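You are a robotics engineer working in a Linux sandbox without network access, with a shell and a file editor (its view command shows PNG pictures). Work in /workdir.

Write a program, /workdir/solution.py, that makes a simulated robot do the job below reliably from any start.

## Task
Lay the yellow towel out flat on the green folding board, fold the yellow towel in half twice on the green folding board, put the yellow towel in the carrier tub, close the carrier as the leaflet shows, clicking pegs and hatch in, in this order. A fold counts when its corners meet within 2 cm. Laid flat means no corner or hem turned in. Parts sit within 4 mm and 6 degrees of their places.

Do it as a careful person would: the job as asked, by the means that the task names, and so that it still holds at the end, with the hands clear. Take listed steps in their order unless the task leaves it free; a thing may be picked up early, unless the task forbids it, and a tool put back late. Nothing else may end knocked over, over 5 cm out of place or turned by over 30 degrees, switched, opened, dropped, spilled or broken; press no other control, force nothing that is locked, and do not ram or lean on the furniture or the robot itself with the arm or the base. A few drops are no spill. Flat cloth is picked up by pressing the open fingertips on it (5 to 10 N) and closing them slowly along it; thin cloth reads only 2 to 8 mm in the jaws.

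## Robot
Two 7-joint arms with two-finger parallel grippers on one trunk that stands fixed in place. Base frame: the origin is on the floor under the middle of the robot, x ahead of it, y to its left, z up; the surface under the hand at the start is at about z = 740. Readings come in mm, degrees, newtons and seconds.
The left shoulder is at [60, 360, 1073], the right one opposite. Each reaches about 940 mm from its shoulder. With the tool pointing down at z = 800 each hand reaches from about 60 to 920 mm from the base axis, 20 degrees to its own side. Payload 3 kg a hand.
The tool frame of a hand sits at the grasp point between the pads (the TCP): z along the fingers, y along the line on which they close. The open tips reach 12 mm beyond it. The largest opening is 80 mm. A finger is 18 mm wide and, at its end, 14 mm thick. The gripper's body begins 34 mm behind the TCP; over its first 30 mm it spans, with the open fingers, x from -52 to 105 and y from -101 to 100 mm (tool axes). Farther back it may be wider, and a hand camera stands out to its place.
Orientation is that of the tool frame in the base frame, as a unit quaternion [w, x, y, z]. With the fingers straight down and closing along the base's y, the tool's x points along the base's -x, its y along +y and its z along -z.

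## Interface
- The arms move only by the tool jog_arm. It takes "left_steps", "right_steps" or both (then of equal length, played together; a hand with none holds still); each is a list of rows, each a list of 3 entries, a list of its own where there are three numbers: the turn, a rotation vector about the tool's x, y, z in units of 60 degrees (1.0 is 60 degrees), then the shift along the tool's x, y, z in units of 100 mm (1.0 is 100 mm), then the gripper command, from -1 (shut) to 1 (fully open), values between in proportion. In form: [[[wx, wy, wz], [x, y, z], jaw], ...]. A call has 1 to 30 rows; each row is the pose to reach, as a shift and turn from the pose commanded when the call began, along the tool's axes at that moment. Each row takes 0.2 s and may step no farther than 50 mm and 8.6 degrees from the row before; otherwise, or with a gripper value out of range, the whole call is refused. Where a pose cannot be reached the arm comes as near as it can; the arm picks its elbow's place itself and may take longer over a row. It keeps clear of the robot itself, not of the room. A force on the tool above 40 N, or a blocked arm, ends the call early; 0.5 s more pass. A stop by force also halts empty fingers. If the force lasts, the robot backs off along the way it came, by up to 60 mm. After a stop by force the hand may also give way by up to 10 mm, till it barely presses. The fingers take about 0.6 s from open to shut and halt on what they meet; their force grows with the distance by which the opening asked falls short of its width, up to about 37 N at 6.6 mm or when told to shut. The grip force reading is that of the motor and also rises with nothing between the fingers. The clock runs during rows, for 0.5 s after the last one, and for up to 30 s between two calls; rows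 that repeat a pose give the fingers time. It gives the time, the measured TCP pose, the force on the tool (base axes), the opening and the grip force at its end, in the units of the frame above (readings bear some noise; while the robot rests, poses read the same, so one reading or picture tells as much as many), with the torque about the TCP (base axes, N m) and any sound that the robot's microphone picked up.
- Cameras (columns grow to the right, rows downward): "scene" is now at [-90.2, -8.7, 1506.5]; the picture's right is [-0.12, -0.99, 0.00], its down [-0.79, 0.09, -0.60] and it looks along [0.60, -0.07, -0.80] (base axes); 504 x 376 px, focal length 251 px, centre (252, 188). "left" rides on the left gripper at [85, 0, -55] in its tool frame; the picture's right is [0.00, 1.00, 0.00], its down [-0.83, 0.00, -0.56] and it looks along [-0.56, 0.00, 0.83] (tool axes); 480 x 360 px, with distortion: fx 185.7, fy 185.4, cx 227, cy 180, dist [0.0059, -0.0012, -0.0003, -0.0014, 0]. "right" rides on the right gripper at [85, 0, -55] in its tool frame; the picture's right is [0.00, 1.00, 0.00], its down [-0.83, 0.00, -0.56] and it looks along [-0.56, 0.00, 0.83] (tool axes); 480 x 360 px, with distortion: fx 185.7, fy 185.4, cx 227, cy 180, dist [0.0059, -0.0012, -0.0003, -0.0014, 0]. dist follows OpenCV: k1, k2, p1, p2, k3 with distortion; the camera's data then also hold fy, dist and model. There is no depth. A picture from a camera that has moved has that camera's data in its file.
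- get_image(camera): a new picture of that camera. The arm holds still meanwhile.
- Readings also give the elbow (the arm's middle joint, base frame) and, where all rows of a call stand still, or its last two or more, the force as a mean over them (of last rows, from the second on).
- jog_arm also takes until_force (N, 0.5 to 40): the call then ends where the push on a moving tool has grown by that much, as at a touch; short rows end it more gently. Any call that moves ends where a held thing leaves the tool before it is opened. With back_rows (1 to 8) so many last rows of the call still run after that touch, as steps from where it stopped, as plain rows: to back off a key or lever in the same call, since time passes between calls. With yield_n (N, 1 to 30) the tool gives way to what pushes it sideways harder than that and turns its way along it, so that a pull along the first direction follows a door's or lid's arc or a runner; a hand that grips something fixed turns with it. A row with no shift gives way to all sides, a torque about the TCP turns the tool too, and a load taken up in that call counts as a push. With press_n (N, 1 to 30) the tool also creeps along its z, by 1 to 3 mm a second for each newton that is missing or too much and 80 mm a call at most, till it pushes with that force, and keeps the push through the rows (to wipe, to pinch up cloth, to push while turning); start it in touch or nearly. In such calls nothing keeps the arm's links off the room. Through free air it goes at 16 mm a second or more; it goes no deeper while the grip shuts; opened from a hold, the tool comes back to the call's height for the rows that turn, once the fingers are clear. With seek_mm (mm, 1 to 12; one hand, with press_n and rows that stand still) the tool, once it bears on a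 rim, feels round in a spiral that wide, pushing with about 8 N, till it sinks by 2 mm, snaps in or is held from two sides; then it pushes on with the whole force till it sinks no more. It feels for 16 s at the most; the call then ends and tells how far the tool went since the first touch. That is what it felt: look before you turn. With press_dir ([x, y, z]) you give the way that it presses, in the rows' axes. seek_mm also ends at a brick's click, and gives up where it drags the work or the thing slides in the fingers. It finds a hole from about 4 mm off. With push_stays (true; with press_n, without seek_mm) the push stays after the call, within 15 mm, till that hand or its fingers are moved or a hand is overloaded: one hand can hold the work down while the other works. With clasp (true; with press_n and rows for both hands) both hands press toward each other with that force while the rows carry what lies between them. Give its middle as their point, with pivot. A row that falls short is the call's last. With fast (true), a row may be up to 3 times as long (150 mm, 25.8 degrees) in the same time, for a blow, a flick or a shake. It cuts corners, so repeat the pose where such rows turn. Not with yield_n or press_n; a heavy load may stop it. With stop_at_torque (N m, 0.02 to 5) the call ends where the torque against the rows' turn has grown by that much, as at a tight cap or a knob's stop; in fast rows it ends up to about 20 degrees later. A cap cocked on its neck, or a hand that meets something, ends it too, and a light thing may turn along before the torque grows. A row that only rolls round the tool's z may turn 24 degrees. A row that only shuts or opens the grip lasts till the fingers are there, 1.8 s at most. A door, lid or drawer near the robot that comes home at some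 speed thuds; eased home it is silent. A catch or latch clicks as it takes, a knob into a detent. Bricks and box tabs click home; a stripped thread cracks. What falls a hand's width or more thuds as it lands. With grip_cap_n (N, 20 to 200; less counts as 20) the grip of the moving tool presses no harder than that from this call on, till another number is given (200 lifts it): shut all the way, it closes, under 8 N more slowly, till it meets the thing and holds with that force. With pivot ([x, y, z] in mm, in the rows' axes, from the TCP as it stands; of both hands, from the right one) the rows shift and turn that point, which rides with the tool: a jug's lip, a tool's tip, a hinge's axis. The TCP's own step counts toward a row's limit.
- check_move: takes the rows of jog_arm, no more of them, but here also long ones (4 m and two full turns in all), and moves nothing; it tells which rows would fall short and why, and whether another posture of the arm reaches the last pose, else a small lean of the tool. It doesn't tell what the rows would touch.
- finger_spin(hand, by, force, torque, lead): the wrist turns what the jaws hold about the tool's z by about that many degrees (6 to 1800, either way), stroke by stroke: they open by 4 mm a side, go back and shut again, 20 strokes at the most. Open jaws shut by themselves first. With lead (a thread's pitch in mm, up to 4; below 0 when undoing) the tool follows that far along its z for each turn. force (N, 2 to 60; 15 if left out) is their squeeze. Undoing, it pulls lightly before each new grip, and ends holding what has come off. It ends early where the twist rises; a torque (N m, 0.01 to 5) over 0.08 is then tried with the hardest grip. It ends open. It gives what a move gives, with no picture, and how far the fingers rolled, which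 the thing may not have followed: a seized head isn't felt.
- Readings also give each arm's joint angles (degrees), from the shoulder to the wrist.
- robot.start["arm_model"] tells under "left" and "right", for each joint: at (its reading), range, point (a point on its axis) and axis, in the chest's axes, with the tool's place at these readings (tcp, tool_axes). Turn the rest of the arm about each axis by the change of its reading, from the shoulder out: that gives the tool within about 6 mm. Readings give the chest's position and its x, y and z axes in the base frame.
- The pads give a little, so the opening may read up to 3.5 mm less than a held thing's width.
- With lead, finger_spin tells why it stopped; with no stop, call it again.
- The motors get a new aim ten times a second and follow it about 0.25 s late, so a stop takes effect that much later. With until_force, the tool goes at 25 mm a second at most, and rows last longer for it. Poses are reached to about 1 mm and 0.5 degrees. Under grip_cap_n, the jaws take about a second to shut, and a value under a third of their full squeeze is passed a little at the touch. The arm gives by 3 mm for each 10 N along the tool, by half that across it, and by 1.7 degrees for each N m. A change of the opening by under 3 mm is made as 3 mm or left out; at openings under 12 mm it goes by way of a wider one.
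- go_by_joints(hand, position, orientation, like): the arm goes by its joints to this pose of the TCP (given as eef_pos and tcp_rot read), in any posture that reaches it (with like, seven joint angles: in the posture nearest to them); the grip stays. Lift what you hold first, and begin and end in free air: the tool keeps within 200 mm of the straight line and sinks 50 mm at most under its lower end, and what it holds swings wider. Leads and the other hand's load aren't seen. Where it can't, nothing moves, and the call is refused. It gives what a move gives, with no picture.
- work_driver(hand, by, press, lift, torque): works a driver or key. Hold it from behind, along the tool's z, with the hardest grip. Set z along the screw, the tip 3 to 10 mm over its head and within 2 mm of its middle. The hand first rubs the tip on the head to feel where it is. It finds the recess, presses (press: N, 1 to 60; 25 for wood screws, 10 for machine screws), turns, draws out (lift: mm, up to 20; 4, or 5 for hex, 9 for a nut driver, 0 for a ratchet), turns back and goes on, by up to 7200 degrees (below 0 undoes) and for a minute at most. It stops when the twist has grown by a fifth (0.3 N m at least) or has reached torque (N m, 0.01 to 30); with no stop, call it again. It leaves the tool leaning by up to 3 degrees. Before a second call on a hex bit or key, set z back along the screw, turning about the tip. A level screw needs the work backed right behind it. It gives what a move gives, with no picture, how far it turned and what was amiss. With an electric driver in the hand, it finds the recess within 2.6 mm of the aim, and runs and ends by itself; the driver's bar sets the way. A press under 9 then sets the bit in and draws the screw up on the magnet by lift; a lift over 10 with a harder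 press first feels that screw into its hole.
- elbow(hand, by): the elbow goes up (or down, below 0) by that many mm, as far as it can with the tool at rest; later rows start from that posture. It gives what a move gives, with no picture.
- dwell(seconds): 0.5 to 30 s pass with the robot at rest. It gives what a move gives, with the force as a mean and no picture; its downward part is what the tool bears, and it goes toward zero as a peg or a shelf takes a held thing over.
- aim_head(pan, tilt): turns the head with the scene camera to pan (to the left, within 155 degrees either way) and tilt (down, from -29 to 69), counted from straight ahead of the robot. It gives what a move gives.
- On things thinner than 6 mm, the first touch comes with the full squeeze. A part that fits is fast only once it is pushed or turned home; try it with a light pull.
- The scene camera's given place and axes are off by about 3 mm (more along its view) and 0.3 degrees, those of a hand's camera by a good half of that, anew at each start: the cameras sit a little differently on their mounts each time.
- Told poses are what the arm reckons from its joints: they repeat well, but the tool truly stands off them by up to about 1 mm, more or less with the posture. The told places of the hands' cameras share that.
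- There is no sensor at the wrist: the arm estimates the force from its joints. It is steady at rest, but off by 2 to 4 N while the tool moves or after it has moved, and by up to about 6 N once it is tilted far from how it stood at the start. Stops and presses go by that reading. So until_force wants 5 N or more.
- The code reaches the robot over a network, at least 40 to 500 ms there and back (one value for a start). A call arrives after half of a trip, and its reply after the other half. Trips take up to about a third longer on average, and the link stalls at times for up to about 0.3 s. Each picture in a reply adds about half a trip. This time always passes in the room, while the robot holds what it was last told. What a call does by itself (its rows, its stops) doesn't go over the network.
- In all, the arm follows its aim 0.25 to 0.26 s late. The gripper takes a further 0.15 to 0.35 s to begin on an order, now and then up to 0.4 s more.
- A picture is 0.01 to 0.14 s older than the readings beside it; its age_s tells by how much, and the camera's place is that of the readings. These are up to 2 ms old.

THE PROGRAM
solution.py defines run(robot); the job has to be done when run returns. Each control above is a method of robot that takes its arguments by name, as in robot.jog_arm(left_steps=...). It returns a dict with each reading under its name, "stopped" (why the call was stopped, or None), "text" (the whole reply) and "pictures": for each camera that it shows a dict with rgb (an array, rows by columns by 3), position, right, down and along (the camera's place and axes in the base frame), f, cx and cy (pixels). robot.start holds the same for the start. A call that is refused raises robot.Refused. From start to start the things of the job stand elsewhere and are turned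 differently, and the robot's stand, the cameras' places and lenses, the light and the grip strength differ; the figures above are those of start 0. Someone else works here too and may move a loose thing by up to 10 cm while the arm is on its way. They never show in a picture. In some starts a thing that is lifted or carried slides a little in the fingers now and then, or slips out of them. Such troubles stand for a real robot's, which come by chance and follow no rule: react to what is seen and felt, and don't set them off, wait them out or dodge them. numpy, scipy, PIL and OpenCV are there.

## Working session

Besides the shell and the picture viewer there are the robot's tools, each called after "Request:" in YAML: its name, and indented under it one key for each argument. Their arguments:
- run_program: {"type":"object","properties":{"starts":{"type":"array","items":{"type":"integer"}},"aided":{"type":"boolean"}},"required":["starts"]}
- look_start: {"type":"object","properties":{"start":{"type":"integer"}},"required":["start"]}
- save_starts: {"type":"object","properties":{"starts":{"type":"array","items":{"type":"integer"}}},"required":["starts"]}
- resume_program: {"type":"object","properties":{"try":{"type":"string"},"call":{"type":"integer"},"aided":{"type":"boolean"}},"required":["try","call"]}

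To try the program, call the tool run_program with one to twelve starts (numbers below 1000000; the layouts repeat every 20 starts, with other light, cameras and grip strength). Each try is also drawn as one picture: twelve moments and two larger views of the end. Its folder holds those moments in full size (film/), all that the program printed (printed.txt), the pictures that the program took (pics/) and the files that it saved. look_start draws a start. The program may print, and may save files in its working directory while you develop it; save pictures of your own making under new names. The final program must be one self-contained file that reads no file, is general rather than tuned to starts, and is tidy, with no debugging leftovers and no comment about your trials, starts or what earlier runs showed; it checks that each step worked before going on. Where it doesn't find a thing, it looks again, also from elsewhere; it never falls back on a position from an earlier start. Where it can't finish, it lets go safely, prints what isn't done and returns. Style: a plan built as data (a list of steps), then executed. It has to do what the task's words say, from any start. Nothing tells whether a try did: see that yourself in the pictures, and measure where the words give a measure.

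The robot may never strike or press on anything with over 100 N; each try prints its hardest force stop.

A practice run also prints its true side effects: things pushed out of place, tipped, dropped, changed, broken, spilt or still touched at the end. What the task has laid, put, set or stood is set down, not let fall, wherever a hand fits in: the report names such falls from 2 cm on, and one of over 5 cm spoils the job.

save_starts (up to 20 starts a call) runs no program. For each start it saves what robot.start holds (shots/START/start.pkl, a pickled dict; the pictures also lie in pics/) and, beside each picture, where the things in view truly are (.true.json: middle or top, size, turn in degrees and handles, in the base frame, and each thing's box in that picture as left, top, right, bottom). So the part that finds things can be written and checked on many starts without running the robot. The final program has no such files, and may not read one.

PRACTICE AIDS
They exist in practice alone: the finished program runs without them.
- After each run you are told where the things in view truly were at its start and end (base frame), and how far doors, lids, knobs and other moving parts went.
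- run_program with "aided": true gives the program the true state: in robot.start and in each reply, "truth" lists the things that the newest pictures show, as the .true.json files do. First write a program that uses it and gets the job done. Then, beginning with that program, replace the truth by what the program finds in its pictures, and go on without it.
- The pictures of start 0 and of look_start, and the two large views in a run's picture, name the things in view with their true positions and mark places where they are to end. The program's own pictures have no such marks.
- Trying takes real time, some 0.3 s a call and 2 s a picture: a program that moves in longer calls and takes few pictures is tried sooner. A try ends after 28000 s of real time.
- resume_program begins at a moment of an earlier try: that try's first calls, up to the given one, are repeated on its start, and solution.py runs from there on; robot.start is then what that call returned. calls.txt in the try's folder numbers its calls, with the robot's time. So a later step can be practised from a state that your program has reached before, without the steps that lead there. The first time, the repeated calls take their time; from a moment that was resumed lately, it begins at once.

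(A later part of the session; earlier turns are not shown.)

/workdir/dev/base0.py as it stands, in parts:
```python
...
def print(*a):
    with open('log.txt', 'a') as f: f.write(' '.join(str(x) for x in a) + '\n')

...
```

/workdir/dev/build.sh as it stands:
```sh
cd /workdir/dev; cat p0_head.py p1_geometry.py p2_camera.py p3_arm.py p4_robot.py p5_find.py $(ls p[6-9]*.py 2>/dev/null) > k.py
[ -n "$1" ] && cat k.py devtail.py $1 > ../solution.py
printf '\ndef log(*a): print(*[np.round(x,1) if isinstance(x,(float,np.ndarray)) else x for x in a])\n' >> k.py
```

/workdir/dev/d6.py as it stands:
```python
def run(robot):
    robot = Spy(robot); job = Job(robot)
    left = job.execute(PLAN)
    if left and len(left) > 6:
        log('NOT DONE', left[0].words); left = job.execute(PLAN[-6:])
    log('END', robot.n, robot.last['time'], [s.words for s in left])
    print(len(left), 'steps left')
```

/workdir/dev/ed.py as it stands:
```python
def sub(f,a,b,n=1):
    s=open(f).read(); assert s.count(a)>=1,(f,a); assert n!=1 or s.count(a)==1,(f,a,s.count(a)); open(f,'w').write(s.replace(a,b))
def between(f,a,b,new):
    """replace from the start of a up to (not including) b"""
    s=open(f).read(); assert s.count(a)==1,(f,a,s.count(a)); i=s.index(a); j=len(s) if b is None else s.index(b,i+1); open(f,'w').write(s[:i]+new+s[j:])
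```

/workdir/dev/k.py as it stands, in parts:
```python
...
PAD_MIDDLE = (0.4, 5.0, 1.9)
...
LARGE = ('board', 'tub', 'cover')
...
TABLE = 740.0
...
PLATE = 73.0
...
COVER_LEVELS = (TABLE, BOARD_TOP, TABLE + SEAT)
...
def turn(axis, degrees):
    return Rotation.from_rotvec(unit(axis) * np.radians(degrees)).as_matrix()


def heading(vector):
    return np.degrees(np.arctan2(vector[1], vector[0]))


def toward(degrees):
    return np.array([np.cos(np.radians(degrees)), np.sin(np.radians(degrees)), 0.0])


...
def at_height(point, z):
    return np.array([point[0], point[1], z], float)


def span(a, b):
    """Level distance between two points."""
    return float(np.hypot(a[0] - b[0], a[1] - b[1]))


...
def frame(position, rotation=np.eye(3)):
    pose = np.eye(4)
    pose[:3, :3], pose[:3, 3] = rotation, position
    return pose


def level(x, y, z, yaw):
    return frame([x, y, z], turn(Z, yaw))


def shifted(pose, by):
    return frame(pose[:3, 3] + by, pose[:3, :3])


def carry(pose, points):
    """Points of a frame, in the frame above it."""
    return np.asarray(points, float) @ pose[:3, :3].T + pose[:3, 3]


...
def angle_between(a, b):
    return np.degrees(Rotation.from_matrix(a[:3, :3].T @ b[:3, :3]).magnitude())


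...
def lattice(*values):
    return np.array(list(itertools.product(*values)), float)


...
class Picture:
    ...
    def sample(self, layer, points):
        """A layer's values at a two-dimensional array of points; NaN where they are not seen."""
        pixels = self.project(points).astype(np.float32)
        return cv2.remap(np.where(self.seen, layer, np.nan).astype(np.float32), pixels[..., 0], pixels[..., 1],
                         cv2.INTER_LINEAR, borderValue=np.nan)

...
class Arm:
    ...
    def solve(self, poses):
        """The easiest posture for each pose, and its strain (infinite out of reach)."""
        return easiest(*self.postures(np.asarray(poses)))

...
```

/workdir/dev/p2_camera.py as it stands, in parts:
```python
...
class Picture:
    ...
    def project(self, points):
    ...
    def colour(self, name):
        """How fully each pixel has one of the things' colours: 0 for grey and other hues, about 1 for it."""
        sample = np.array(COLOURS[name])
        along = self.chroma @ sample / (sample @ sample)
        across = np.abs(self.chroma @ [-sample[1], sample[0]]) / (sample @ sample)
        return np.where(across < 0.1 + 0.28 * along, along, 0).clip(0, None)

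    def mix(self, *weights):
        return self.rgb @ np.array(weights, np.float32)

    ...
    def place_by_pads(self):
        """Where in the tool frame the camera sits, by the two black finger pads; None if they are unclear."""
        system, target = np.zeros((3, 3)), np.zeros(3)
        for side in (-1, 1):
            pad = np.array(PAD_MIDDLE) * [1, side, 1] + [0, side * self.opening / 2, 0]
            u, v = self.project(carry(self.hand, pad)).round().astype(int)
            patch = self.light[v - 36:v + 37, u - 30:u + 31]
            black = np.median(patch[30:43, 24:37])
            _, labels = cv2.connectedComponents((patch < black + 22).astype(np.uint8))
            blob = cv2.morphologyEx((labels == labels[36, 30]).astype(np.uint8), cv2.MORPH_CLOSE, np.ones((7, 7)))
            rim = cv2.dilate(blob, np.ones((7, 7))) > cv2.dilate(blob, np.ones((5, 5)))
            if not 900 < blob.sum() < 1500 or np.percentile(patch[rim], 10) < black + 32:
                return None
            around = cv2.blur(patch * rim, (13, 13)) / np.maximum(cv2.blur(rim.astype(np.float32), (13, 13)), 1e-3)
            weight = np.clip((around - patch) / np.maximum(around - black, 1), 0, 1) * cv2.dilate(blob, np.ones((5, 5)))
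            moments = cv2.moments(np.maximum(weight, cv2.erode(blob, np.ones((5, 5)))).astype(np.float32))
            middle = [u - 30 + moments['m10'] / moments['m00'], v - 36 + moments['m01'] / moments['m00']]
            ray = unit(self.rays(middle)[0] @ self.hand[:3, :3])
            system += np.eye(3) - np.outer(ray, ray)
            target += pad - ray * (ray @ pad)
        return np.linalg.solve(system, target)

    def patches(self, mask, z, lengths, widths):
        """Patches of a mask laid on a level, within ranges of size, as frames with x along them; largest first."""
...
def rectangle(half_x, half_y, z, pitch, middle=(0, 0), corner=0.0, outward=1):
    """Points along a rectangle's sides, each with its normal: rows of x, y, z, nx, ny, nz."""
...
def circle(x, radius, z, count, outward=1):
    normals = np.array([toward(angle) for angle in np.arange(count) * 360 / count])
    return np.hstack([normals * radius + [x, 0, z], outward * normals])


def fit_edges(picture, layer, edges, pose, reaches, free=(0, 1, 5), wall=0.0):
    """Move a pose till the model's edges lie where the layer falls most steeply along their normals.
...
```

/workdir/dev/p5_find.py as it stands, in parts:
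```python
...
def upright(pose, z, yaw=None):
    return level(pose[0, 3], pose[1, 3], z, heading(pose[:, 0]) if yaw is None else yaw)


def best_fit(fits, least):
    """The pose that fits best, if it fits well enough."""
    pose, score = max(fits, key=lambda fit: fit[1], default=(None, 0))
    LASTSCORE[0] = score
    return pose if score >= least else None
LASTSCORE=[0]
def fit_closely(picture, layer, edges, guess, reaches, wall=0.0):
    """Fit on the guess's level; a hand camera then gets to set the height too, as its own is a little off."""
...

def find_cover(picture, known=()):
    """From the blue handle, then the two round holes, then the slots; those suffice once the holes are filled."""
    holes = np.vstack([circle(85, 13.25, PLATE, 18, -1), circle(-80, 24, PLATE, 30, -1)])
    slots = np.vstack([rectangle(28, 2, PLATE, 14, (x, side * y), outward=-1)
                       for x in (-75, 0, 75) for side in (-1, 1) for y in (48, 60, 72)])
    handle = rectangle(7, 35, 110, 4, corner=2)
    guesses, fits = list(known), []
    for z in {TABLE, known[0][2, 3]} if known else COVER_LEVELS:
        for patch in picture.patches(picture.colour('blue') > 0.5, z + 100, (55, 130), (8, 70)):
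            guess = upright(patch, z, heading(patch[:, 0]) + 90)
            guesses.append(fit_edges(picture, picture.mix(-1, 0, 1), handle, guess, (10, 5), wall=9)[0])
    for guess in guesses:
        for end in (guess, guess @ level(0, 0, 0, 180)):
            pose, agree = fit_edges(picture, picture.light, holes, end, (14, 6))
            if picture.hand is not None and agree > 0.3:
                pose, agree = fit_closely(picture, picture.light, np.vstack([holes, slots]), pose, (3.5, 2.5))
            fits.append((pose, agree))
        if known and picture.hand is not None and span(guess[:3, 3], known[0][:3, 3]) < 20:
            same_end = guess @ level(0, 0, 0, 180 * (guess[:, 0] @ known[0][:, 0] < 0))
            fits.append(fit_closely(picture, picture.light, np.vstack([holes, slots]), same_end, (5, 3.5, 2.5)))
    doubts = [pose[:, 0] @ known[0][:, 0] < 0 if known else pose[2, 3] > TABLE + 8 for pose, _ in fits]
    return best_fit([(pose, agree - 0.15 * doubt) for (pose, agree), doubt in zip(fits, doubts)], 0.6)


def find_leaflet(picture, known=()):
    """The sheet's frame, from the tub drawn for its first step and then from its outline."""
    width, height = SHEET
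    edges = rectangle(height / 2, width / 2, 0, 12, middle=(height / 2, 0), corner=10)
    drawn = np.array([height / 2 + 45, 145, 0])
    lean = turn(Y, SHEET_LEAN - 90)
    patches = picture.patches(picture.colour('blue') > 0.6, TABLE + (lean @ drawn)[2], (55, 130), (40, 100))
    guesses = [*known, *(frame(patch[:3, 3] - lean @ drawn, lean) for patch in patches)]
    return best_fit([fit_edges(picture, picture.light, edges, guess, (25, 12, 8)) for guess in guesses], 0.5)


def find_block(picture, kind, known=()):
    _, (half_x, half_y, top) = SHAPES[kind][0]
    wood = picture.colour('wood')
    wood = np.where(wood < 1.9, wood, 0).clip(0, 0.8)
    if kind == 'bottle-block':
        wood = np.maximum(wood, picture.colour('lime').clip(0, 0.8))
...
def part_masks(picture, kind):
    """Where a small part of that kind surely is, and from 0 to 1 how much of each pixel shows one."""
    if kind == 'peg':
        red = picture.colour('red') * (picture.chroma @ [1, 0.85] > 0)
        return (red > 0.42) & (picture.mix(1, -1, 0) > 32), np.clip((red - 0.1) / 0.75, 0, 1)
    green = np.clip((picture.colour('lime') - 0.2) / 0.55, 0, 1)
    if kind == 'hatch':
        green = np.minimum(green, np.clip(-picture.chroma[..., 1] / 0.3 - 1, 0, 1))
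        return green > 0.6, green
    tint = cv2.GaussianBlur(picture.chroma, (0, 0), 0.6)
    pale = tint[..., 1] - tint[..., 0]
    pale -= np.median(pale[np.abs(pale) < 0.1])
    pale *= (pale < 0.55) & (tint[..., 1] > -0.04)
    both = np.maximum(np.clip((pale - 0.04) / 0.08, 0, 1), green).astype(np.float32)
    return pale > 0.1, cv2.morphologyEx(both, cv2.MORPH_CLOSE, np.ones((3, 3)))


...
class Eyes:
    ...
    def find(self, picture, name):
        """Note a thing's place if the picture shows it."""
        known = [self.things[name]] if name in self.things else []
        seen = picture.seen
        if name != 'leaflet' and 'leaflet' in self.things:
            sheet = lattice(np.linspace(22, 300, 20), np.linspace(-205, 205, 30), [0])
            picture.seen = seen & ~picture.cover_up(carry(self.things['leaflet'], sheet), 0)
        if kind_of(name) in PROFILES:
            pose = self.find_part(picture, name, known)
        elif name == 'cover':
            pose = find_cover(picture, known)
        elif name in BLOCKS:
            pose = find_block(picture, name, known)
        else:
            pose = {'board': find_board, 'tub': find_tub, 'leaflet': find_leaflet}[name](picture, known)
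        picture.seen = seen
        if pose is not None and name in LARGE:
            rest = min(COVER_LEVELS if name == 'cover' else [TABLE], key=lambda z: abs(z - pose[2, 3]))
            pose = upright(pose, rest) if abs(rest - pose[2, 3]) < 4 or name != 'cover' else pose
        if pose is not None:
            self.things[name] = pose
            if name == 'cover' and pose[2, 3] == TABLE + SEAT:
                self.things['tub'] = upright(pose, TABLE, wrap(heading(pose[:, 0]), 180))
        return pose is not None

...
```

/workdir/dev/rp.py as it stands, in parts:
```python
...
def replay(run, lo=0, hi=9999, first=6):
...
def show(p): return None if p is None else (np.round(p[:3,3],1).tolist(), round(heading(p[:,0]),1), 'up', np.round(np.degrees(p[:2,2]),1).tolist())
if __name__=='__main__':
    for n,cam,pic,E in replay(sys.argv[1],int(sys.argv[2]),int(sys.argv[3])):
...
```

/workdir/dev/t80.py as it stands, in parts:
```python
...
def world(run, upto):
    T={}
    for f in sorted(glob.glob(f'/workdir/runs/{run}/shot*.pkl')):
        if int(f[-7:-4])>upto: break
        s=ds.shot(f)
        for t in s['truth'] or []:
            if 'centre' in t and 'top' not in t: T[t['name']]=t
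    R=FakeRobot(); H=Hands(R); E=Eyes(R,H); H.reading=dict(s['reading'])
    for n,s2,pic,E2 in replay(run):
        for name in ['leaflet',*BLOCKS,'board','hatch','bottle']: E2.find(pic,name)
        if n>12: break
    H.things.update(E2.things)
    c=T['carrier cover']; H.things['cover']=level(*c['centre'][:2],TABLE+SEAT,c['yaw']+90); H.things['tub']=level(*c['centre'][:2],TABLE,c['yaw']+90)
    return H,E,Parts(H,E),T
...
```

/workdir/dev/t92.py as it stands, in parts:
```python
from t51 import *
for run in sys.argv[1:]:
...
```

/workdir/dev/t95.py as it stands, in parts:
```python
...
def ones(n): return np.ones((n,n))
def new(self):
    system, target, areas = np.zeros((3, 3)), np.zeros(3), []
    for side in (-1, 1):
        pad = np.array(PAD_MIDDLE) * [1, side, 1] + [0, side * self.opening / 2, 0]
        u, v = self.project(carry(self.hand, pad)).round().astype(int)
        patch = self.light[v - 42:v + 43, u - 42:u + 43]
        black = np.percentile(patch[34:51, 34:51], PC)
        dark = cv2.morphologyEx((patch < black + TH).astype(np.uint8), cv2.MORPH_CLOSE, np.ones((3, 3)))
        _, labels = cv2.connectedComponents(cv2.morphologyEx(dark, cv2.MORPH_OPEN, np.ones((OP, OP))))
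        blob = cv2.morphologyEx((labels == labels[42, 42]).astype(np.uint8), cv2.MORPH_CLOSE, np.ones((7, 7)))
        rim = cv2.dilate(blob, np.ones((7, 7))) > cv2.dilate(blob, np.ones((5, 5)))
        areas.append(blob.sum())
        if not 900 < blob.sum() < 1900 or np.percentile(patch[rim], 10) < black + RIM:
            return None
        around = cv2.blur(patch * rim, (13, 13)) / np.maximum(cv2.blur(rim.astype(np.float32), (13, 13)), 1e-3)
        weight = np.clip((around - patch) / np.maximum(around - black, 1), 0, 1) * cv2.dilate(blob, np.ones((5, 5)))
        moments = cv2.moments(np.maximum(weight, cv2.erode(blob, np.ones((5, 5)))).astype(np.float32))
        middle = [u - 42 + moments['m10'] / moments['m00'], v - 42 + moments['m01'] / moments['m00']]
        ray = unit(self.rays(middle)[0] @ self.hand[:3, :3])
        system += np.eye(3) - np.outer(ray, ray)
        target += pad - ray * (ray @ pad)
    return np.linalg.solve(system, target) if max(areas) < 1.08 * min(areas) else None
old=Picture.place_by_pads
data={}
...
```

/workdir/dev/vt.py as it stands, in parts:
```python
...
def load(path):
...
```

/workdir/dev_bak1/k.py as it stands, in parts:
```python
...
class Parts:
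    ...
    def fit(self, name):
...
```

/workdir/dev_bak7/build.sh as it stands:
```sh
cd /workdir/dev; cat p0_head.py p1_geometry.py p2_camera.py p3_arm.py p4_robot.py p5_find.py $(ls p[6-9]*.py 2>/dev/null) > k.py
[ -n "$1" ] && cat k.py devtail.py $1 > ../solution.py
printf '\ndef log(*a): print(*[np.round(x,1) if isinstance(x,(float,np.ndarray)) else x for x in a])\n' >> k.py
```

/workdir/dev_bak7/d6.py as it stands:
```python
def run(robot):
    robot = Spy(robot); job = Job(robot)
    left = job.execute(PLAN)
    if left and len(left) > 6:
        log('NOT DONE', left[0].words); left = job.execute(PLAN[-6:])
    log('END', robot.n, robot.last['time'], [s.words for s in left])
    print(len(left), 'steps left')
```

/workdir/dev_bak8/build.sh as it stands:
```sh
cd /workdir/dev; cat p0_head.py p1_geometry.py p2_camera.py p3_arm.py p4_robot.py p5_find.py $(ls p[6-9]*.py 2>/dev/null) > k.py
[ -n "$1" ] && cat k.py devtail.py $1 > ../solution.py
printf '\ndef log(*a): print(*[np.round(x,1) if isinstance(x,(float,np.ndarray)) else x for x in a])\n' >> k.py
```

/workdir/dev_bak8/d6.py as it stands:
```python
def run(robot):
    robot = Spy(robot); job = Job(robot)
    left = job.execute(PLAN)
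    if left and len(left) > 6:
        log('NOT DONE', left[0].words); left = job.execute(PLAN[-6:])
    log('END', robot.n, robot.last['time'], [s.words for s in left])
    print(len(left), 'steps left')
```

```bash
cd /workdir/dev; cat > /tmp/e.py <<'EOF'
from ed import *
between('p2_camera.py','''        system, target = np.zeros((3, 3)), np.zeros(3)
''','''            around = cv2.blur''','''        system, target, areas = np.zeros((3, 3)), np.zeros(3), []
        for side in (-1, 1):
            pad = np.array(PAD_MIDDLE) * [1, side, 1] + [0, side * self.opening / 2, 0]
            u, v = self.project(carry(self.hand, pad)).round().astype(int)
            patch = self.light[v - 42:v + 43, u - 42:u + 43]
            black = np.percentile(patch[34:51, 34:51], 80)
            dark = cv2.morphologyEx((patch < black + 18).astype(np.uint8), cv2.MORPH_CLOSE, np.ones((3, 3)))
            _, labels = cv2.connectedComponents(cv2.morphologyEx(dark, cv2.MORPH_OPEN, np.ones((7, 7))))
            blob = cv2.morphologyEx((labels == labels[42, 42]).astype(np.uint8), cv2.MORPH_CLOSE, np.ones((7, 7)))
            rim = cv2.dilate(blob, np.ones((7, 7))) > cv2.dilate(blob, np.ones((5, 5)))
            areas.append(blob.sum())
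            if not 900 < blob.sum() < 2000 or np.percentile(patch[rim], 10) < black + 26:
                return None
''')
sub('p2_camera.py',"[u - 30 + moments['m10'] / moments['m00'], v - 36 + moments['m01'] / moments['m00']]","[u - 42 + moments['m10'] / moments['m00'], v - 42 + moments['m01'] / moments['m00']]")
sub('p2_camera.py',"return np.linalg.solve(system, target)\n","return np.linalg.solve(system, target) if max(areas) < 1.08 * min(areas) else None\n")
between('p5_find.py','def find_cover(','def find_leaflet(','''def find_cover(picture, known=()):
    """From the blue handle, then the two round holes, then the slots; those suffice once the holes are filled.

    Where no level cover fits well, it may lie askew on other things.
    """
    holes = np.vstack([circle(85, 13.25, PLATE, 18, -1), circle(-80, 24, PLATE, 30, -1)])
    openings = np.vstack([holes, *(rectangle(28, 2, PLATE, 14, (x, side * y), outward=-1)
                                   for x in (-75, 0, 75) for side in (-1, 1) for y in (48, 60, 72))])
    handle = rectangle(7, 35, 110, 4, corner=2)
    guesses, fits = list(known), []
    for z in COVER_LEVELS:
        for patch in picture.patches(picture.colour('blue') > 0.5, z + 100, (55, 130), (8, 70)):
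            guess = upright(patch, z, heading(patch[:, 0]) + 90)
            guesses.append(fit_edges(picture, picture.mix(-1, 0, 1), handle, guess, (10, 5), wall=9)[0])
    for guess in guesses:
        for end in (guess, guess @ level(0, 0, 0, 180)):
            pose, agree = fit_edges(picture, picture.light, holes, end, (14, 6))
            if picture.hand is not None and agree > 0.3:
                pose, agree = fit_closely(picture, picture.light, openings, pose, (3.5, 2.5))
            fits.append((pose, agree))
        if known and picture.hand is not None and span(guess[:3, 3], known[0][:3, 3]) < 20:
            same_end = guess @ level(0, 0, 0, 180 * (guess[:, 0] @ known[0][:, 0] < 0))
            fits.append(fit_closely(picture, picture.light, openings, same_end, (5, 3.5, 2.5)))
    fits.sort(key=lambda fit: -fit[1])
    if picture.hand is not None and fits and fits[0][1] < GATE:
        for pose, _ in fits[:TOPN]:
            pose, agree = fit_edges(picture, picture.light, holes, pose, (14, 8, 5), (0, 1, 2, 5))
            for roll, pitch in lattice(ROLLS, PITCHES) if agree > 0.25 else ():
                rotation = turn(X, roll) @ turn(Y, pitch)
                guess = pose @ frame(PLATE * (Z - rotation @ Z), rotation)
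                guess, _ = fit_edges(picture, picture.light, holes, guess, (8, 5), (0, 1, 2, 5))
                askew, agree = fit_edges(picture, picture.light, openings, guess, REACHES, range(6))
                fits.append((askew, agree - PENALTY))
    expected = known[0] if known else frame(TABLE * Z)
    doubts = [0.15 * bool(known and pose[:, 0] @ expected[:, 0] < 0) + 0.1 * (abs((pose - expected)[2, 3]) > 8)
              * (picture.hand is None) for pose, _ in fits]
    return best_fit([(pose, agree - doubt) for (pose, agree), doubt in zip(fits, doubts)], 0.6)
GATE,TOPN,ROLLS,PITCHES,REACHES,PENALTY=0.9,3,(-14,0,14),(-14,0,14),(5,3.5,3.5,2.5),0.06


''')
EOF
PYTHONPATH=. python3 /tmp/e.py; sh build.sh; python3 rp.py 064_start227 230 300 cover;  python3 rp.py 064_start226 269 310 cover; grep -h "LINE" ../runs/06[23]*/log.txt | awk '{print int($NF/5)*5}' | sort -n | uniq -c
```

```text
5 scene cover True 1.0 ([619.3, -336.6, 740.0], np.float64(7.0), 'up', [0.0, 0.0])
7 left cover False 0.34 ([619.3, -336.6, 740.0], np.float64(7.0), 'up', [0.0, 0.0])
12 right cover True 0.97 ([614.2, -346.4, 740.0], np.float64(6.7), 'up', [0.0, 0.0])
16 left cover False 0.42 ([614.2, -346.4, 740.0], np.float64(6.7), 'up', [0.0, 0.0])
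18 left cover False 0.37 ([614.2, -346.4, 740.0], np.float64(6.7), 'up', [0.0, 0.0])
43 left cover False 0.34 ([614.2, -346.4, 740.0], np.float64(6.7), 'up', [0.0, 0.0])
230 right cover True 0.99 ([615.0, -345.9, 740.0], np.float64(6.7), 'up', [0.0, 0.0])
232 right cover True 0.95 ([616.3, -345.6, 740.0], np.float64(6.6), 'up', [0.0, 0.0])
245 scene cover True 0.73 ([664.6, -165.7, 740.0], np.float64(4.2), 'up', [0.0, 0.0])
249 right cover True 0.91 ([651.8, -165.7, 756.0], np.float64(4.2), 'up', [0.0, 0.0])
253 left cover True 0.67 ([642.1, -157.3, 765.9], np.float64(0.4), 'up', [0.0, 0.0])
257 right cover True 0.94 ([652.0, -165.4, 756.0], np.float64(4.2), 'up', [0.0, 0.0])
260 left cover False 0.45 ([652.0, -165.4, 756.0], np.float64(4.2), 'up', [0.0, 0.0])
263 right cover True 0.92 ([652.6, -165.0, 756.0], np.float64(4.3), 'up', [0.0, 0.0])
265 right cover True 0.9 ([651.4, -165.0, 756.0], np.float64(4.2), 'up', [0.0, 0.0])
270 left cover False 0.0 ([651.4, -165.0, 756.0], np.float64(4.2), 'up', [0.0, 0.0])
272 left cover True 0.79 ([653.4, -164.7, 756.0], np.float64(4.1), 'up', [0.0, 0.0])
274 left cover True 0.91 ([653.0, -165.3, 756.0], np.float64(4.1), 'up', [0.0, 0.0])
276 left cover True 0.91 ([653.0, -165.6, 756.0], np.float64(4.1), 'up', [0.0, 0.0])
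278 left cover False 0.0 ([653.0, -165.6, 756.0], np.float64(4.1), 'up', [0.0, 0.0])
280 left cover False 0.27 ([653.0, -165.6, 756.0], np.float64(4.1), 'up', [0.0, 0.0])
283 left cover True 0.91 ([652.8, -165.6, 756.0], np.float64(4.0), 'up', [0.0, 0.0])
285 left cover True 0.91 ([652.8, -165.5, 756.0], np.float64(4.1), 'up', [0.0, 0.0])
287 left cover False 0.0 ([652.8, -165.5, 756.0], np.float64(4.1), 'up', [0.0, 0.0])
289 left cover False 0.36 ([652.8, -165.5, 756.0], np.float64(4.1), 'up', [0.0, 0.0])
291 left cover True 0.91 ([652.7, -165.4, 756.0], np.float64(4.0), 'up', [0.0, 0.0])
5 scene cover True 0.94 ([569.2, -544.4, 740.0], np.float64(-86.0), 'up', [0.0, 0.0])
7 left cover False 0.0 ([569.2, -544.4, 740.0], np.float64(-86.0), 'up', [0.0, 0.0])
11 right cover True 1.0 ([552.7, -538.0, 740.0], np.float64(-86.2), 'up', [0.0, 0.0])
14 right cover False 0.29 ([552.7, -538.0, 740.0], np.float64(-86.2), 'up', [0.0, 0.0])
16 right cover False 0.26 ([552.7, -538.0, 740.0], np.float64(-86.2), 'up', [0.0, 0.0])
33 right cover False 0.28 ([552.7, -538.0, 740.0], np.float64(-86.2), 'up', [0.0, 0.0])
269 scene cover True 0.83 ([560.7, -68.1, 740.0], np.float64(-0.3), 'up', [0.0, 0.0])
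272 right cover True 0.97 ([534.6, -64.4, 756.0], np.float64(0.1), 'up', [0.0, 0.0])
277 left cover True 0.98 ([533.7, -64.1, 756.0], np.float64(0.3), 'up', [0.0, 0.0])
280 right cover True 0.98 ([534.7, -64.5, 756.0], np.float64(0.1), 'up', [0.0, 0.0])
284 left cover True 1.0 ([533.5, -65.4, 756.0], np.float64(0.3), 'up', [0.0, 0.0])
287 right cover True 0.96 ([535.1, -64.3, 756.0], np.float64(0.1), 'up', [0.0, 0.0])
291 left cover True 0.97 ([534.0, -64.1, 756.0], np.float64(0.3), 'up', [0.0, 0.0])
297 right cover True 1.0 ([534.1, -64.2, 756.0], np.float64(0.1), 'up', [0.0, 0.0])
301 left cover False 0.32 ([534.1, -64.2, 756.0], np.float64(0.1), 'up', [0.0, 0.0])
304 right cover True 1.0 ([535.1, -64.3, 756.0], np.float64(0.1), 'up', [0.0, 0.0])
306 right cover True 0.97 ([535.0, -64.4, 756.0], np.float64(0.1), 'up', [0.0, 0.0])
309 scene cover True 0.98 ([548.1, -66.0, 756.0], np.float64(0.2), 'up', [0.0, 0.0])
      1 55
      2 60
      4 65
     12 70
     20 75
      5 80
      7 85
     23 90
     24 95
```

```bash
cd /workdir/dev; cat > /tmp/e.py <<'EOF'
from ed import *
sub('p5_find.py',"                fits.append((askew, agree - PENALTY))\n","                fits += [(askew, agree - PENALTY)] * bool(askew[2, 2] < np.cos(np.radians(2)))\n")
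sub('p5_find.py',"        if pose is not None and name in LARGE:\n","        if pose is not None and name in LARGE and pose[2, 2] > 0.9999:\n")
EOF
PYTHONPATH=. python3 /tmp/e.py; sh build.sh; cat > t96.py <<'EOF'
import t51, time, copy, pickle, os
from rp import *
if not os.path.exists('/tmp/cov.pkl'):
    S=[]
    for run in sorted(glob.glob('/workdir/runs/06[23]*')):
        run=run.split('/')[-1]
        for n,s,pic,E in t51.replay(run):
            T=[t for t in s['truth'] or [] if t['name']=='carrier cover' and 'centre' in t]
            if not T or s['cam']=='scene': continue
            t=T[0]; c=np.array(t['centre']); pose=level(c[0],c[1],c[2]-55,t['yaw']+90)
            if np.linalg.norm(pic.position-c)>330 or min(abs(pose[2,3]-z) for z in COVER_LEVELS)>2: continue
            if np.isfinite(pic.sample(pic.light,carry(pose,circle(0,60,PLATE,12)[None,:,:3]))).mean()<0.7: continue
            S.append((run,n,pic,pose))
    rng=np.random.default_rng(0); S=[S[i] for i in rng.permutation(len(S))[:160]]
    pickle.dump(S,open('/tmp/cov.pkl','wb'))
S=pickle.load(open('/tmp/cov.pkl','rb'))
def err(a,b): return np.linalg.norm(carry(a,[0,0,102])-carry(b,[0,0,102])), angle_between(a,b)
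if __name__=='__main__':
  mode=sys.argv[1]
  for a in sys.argv[2:]: exec(a,k.__dict__)
  t0=time.time(); res=[]; rng=np.random.default_rng(1)
  for run,n,pic,pose in S:
    if mode=='level':
        p=find_cover(pic,[pose])
        if p is None or p[2,2]<0.9999 or err(p,pose)[0]>4: print(run,n,pic.opening,round(k.LASTSCORE[0],2),show(p),show(pose))
    else:
        if pose[2,3]>760 or pic.opening<79: continue
        tilt=rng.uniform(3,18); Rr=turn(toward(rng.uniform(0,360)),tilt)
        new=frame(at_height(pose[:3,3],TABLE+110*np.sin(np.radians(tilt))*rng.uniform(.8,1.4)),Rr@pose[:3,:3])
        M_=new@np.linalg.inv(pose); q=copy.copy(pic); q.position=carry(M_,pic.position); q.axes=pic.axes@M_[:3,:3].T
        known=shifted(upright(new,TABLE),np.array([*rng.normal(0,8,2),0]))
        p=find_cover(q,[known]); e=err(p,new) if p is not None else (99,99)
        res.append((tilt,*e))
        if e[0]>4 or e[1]>2.5: print(run,n,round(tilt),np.round(e,1),round(k.LASTSCORE[0],2),'dist',round(np.linalg.norm(pic.position-pose[:3,3])))
  if res: res=np.array(res); print(len(res),'good',np.mean((res[:,1]<4)&(res[:,2]<2.5)).round(2),'median',np.median(res,0).round(1))
  print('time',round((time.time()-t0)/len(S),2))
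EOF
python3 t96.py level; python3 t96.py tilt
```

```text
063_start133 273 80.1 0.25 None ([449.0, 338.0, 793.0], np.float64(1.0), 'up', [0.0, 0.0])
062_start155 347 79.9 0.25 None ([447.0, 229.0, 793.0], np.float64(0.0), 'up', [0.0, 0.0])
062_start147 255 80.0 0.25 None ([548.0, 428.0, 793.0], np.float64(0.0), 'up', [0.0, 0.0])
063_start179 300 80.0 0.27 None ([547.0, 288.0, 793.0], np.float64(1.0), 'up', [0.0, 0.0])
063_start171 293 80.0 0.25 None ([499.0, 337.0, 793.0], np.float64(0.0), 'up', [0.0, 0.0])
062_start149 257 80.0 0.28 None ([448.0, 279.0, 793.0], np.float64(0.0), 'up', [0.0, 0.0])
062_start147 338 18.9 0.57 None ([549.0, 428.0, 793.0], np.float64(0.0), 'up', [0.0, 0.0])
062_start133 275 79.9 0.29 None ([448.0, 326.0, 793.0], np.float64(0.0), 'up', [0.0, 0.0])
062_start147 300 79.7 0.27 None ([549.0, 428.0, 793.0], np.float64(0.0), 'up', [0.0, 0.0])
062_start140 267 79.9 0.3 None ([448.0, 328.0, 793.0], np.float64(0.0), 'up', [0.0, 0.0])
062_start141 216 79.5 0.24 None ([548.0, 277.0, 793.0], np.float64(0.0), 'up', [0.0, 0.0])
063_start176 325 18.9 0.5 None ([498.0, 238.0, 793.0], np.float64(1.0), 'up', [0.0, 0.0])
062_start146 294 80.0 0.28 None ([548.0, 229.0, 793.0], np.float64(0.0), 'up', [0.0, 0.0])
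063_start176 244 80.0 0.28 None ([498.0, 238.0, 793.0], np.float64(1.0), 'up', [0.0, 0.0])
063_start160 273 80.0 0.28 None ([447.0, 336.0, 793.0], np.float64(0.0), 'up', [0.0, 0.0])
063_start176 284 80.0 0.23 None ([498.0, 238.0, 793.0], np.float64(1.0), 'up', [0.0, 0.0])
062_start155 262 79.9 0.29 None ([447.0, 228.0, 793.0], np.float64(0.0), 'up', [0.0, 0.0])
062_start140 321 79.9 0.24 None ([447.0, 329.0, 793.0], np.float64(0.0), 'up', [0.0, 0.0])
063_start174 232 79.4 0.27 None ([549.0, 435.0, 793.0], np.float64(0.0), 'up', [0.0, 0.0])
063_start171 329 18.9 0.48 None ([500.0, 337.0, 793.0], np.float64(0.0), 'up', [0.0, 0.0])
063_start166 287 80.1 0.25 None ([547.0, 239.0, 793.0], np.float64(0.0), 'up', [0.0, 0.0])
062_start141 284 79.5 0.2 None ([548.0, 277.0, 793.0], np.float64(0.0), 'up', [0.0, 0.0])
062_start141 320 18.8 0.59 None ([549.0, 277.0, 793.0], np.float64(0.0), 'up', [0.0, 0.0])
time 0.1
063_start162 208 14 [99 99] 0.23 dist 202
063_start174 187 4 [2.9 3.6] 0.93 dist 302
063_start168 159 16 [99 99] 0.3 dist 221
062_start140 226 15 [99 99] 0.36 dist 199
062_start149 170 9 [99 99] 0.3 dist 203
062_start123 114 4 [3.3 4.1] 0.92 dist 302
063_start168 259 12 [99 99] 0.34 dist 201
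063_start179 138 18 [99 99] 0.39 dist 239
37 good 0.78 median [10.2  1.4  0.4]
time 0.04
```

```bash
cd /workdir/dev; python3 - <<'EOF'
import re
s=open('t96.py').read()
s=s.replace("if pose[2,3]>760 or pic.opening<79: continue","if pic.opening<79 or find_cover(pic,[pose]) is None or k.LASTSCORE[0]<0.85: continue")
open('t96.py','w').write(s)
EOF
python3 t96.py tilt; python3 t96.py tilt "GATE=0.96;PENALTY=0.04";  python3 t96.py level "GATE=0.96;PENALTY=0.04" | grep -v None
```

```text
063_start162 203 4 [4.1 3.6] 0.95 dist 305
063_start168 159 16 [99 99] 0.45 dist 221
062_start140 226 7 [99 99] 0.44 dist 199
063_start166 284 17 [99 99] 0.29 dist 285
062_start157 225 3 [1.9 3.4] 0.93 dist 306
063_start174 192 13 [99 99] 0.29 dist 223
063_start166 235 9 [99 99] 0.39 dist 274
063_start168 339 15 [99 99] 0.34 dist 273
062_start149 170 17 [99 99] 0.33 dist 203
063_start168 259 10 [99 99] 0.33 dist 201
063_start133 321 18 [99 99] 0.32 dist 270
062_start124 196 15 [99 99] 0.4 dist 222
063_start179 138 8 [99 99] 0.49 dist 239
107 good 0.88 median [10.2  1.2  0.3]
time 0.2
063_start162 203 4 [4.1 3.6] 0.95 dist 305
063_start168 159 16 [99 99] 0.47 dist 221
062_start140 226 7 [99 99] 0.44 dist 199
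063_start166 284 17 [99 99] 0.29 dist 285
062_start157 225 3 [1.9 3.4] 0.93 dist 306
063_start174 192 13 [99 99] 0.31 dist 223
063_start166 235 9 [99 99] 0.41 dist 274
063_start168 339 15 [99 99] 0.36 dist 273
062_start149 170 17 [99 99] 0.33 dist 203
063_start168 259 10 [99 99] 0.35 dist 201
063_start133 321 18 [99 99] 0.34 dist 270
062_start124 196 15 [99 99] 0.4 dist 222
063_start179 138 8 [99 99] 0.49 dist 239
107 good 0.88 median [10.2  1.2  0.3]
time 0.23
time 0.13
```

```bash
cd /workdir/dev; cat > /tmp/e.py <<'EOF'
from ed import *
sub('p5_find.py',"GATE,TOPN,ROLLS,PITCHES,REACHES,PENALTY=0.9,3,(-14,0,14),(-14,0,14),(5,3.5,3.5,2.5),0.06\n","")
between('p5_find.py',"    fits.sort(key=lambda fit: -fit[1])\n","def find_leaflet(",'''    fits.sort(key=lambda fit: -fit[1])
    if picture.hand is not None and fits and fits[0][1] < 0.95:
        fits += [fit for pose, _ in fits[:3] for fit in fit_askew(picture, holes, openings, pose)]

    def doubt(pose):
        other_end = bool(known) and pose[:, 0] @ known[0][:, 0] < 0
        other_level = picture.hand is None and abs(pose[2, 3] - (known[0][2, 3] if known else TABLE)) > 8
        return 0.15 * other_end + 0.15 * other_level + 0.05 * (pose[2, 2] < 0.9999)
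    return best_fit([(pose, agree - doubt(pose)) for pose, agree in fits], 0.6)


''')
sub('p5_find.py','''def find_cover(picture, known=()):
    """From the blue handle, then the two round holes, then the slots; those suffice once the holes are filled.

    Where no level cover fits well, it may lie askew on other things.
    """
''','''def fit_askew(picture, holes, openings, pose):
    """Fits of a cover that leans on other things, from some guesses at its lean."""
    pose, agree = fit_edges(picture, picture.light, holes, pose, (14, 8, 5), (0, 1, 2, 5))
    for roll, pitch in lattice((-14, 0, 14), (-14, 0, 14)) if agree > 0.25 else ():
        lean = turn(X, roll) @ turn(Y, pitch)
        guess = pose @ frame(PLATE * (Z - lean @ Z), lean)
        guess, _ = fit_edges(picture, picture.light, holes, guess, (8, 5), (0, 1, 2, 5))
        askew, agree = fit_edges(picture, picture.light, openings, guess, (5, 3.5, 3.5, 2.5), range(6))
        if 2 < np.degrees(np.arccos(min(askew[2, 2], 1))) < 35:
            yield askew, agree


def find_cover(picture, known=()):
    """From the blue handle, then the two round holes, then the slots; those suffice once the holes are filled."""
''')
EOF
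PYTHONPATH=. python3 /tmp/e.py; sh build.sh; python3 rp.py 064_start227 245 280 cover | tail -11; python3 t96.py level | grep -v None;  cd ../runs; for f in 0[45]*/log.txt 06*/log.txt; do awk -v f=${f%/log.txt} '/^==/{s=$0} /TROUBLE/ && /left the tool/{print f, s}' $f; done | sed 's/ [0-9]*$//' | awk '{r=$1; $1=""; c[$0]++; l[$0]=l[$0]" "r} END{for(k in c) print c[k],k,substr(l[k],1,220)}'; ls -d 0[45]*/ 06*/ | wc -l
```

```text
253 left cover True 0.95 ([651.4, -166.7, 756.0], np.float64(3.9), 'up', [-2.5, -5.4])
257 right cover True 0.95 ([651.5, -165.7, 756.2], np.float64(4.2), 'up', [-2.4, -5.4])
260 left cover True 0.94 ([652.0, -171.9, 753.3], np.float64(3.8), 'up', [-2.5, -5.4])
263 right cover True 0.93 ([652.5, -165.8, 756.2], np.float64(4.3), 'up', [-2.4, -5.4])
265 right cover True 0.91 ([651.5, -165.0, 756.7], np.float64(4.2), 'up', [-2.4, -5.4])
270 left cover False -0.05 ([651.5, -165.0, 756.7], np.float64(4.2), 'up', [-2.4, -5.4])
272 left cover True 0.81 ([653.4, -164.7, 756.6], np.float64(4.2), 'up', [-2.7, -5.7])
274 left cover True 0.92 ([653.0, -165.2, 757.2], np.float64(4.0), 'up', [-2.7, -5.7])
276 left cover True 0.93 ([653.1, -165.5, 756.8], np.float64(4.1), 'up', [-2.7, -5.7])
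278 left cover False -0.05 ([653.1, -165.5, 756.8], np.float64(4.1), 'up', [-2.7, -5.7])
280 left cover True 0.83 ([653.6, -164.7, 756.7], np.float64(4.2), 'up', [-2.7, -5.7])
time 0.11
3  == click the far peg in  061_start125 062_start141 062_start155
2  == click the hatch in  061_start125 062_start140
5  == stand the bottle in the cover  045_start92 049_start111 049_start111 061_start125 063_start176
6  == set the cover on the tub  045_start101 049_start111 061_start130 062_start140 062_start140 062_start155
146
```

```bash
cd /workdir/dev; R=$(cd ../runs; ls -d 06[123]*); python3 t92.py $R > /tmp/a.txt; cat > /tmp/e.py <<'EOF'
from ed import *
sub('p5_find.py','''    green = np.clip((picture.colour('lime') - 0.2) / 0.55, 0, 1)
    if kind == 'hatch':
        green = np.minimum(green, np.clip(-picture.chroma[..., 1] / 0.3 - 1, 0, 1))
''','''    green = np.minimum((picture.colour('lime') - 0.2) / 0.55, -picture.chroma[..., 1] / 0.3 - 1).clip(0, 1)
    if kind == 'hatch':
''')
EOF
PYTHONPATH=. python3 /tmp/e.py; sh build.sh;  python3 t92.py $R > /tmp/b.txt; for f in a b; do python3 - <<EOF
import numpy as np
L=[l.split() for l in open('/tmp/$f.txt')]
for fl in ('board','table'):
    A=np.array([[float(l[4]),float(l[6]),float(l[8])] for l in L if l[2]==fl]); print('$f',fl,len(A),'ax',np.percentile(A[:,0],[0,10,50,90,100]),'lat',np.percentile(A[:,1],[0,10,50,90,100]),'score',np.percentile(A[:,2],[0,10,50]))
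EOF
done
```

```text
a board 38 ax [-7.8  -1.83 -0.2   3.18 28.1 ] lat [-2.8  -1.06  0.    1.1   1.5 ] score [0.66 0.7  0.77]
a table 66 ax [-5.7  -4.85 -1.3   1.    3.4 ] lat [-3.4  -1.65  0.    1.35  2.4 ] score [0.   0.86 0.91]
b board 38 ax [-3.9  -2.89 -1.25  2.45  3.9 ] lat [-3.2  -1.19 -0.1   1.03  1.4 ] score [0.88  0.887 0.92 ]
b table 66 ax [-6.1  -5.25 -1.75  1.    3.4 ] lat [-3.4  -1.65 -0.1   1.5   2.5 ] score [0.    0.845 0.9  ]
```

```bash
cd /workdir/dev; sh build.sh d6.py; cd ..; python3 -c "import solution"
```

```text
(no output)
```

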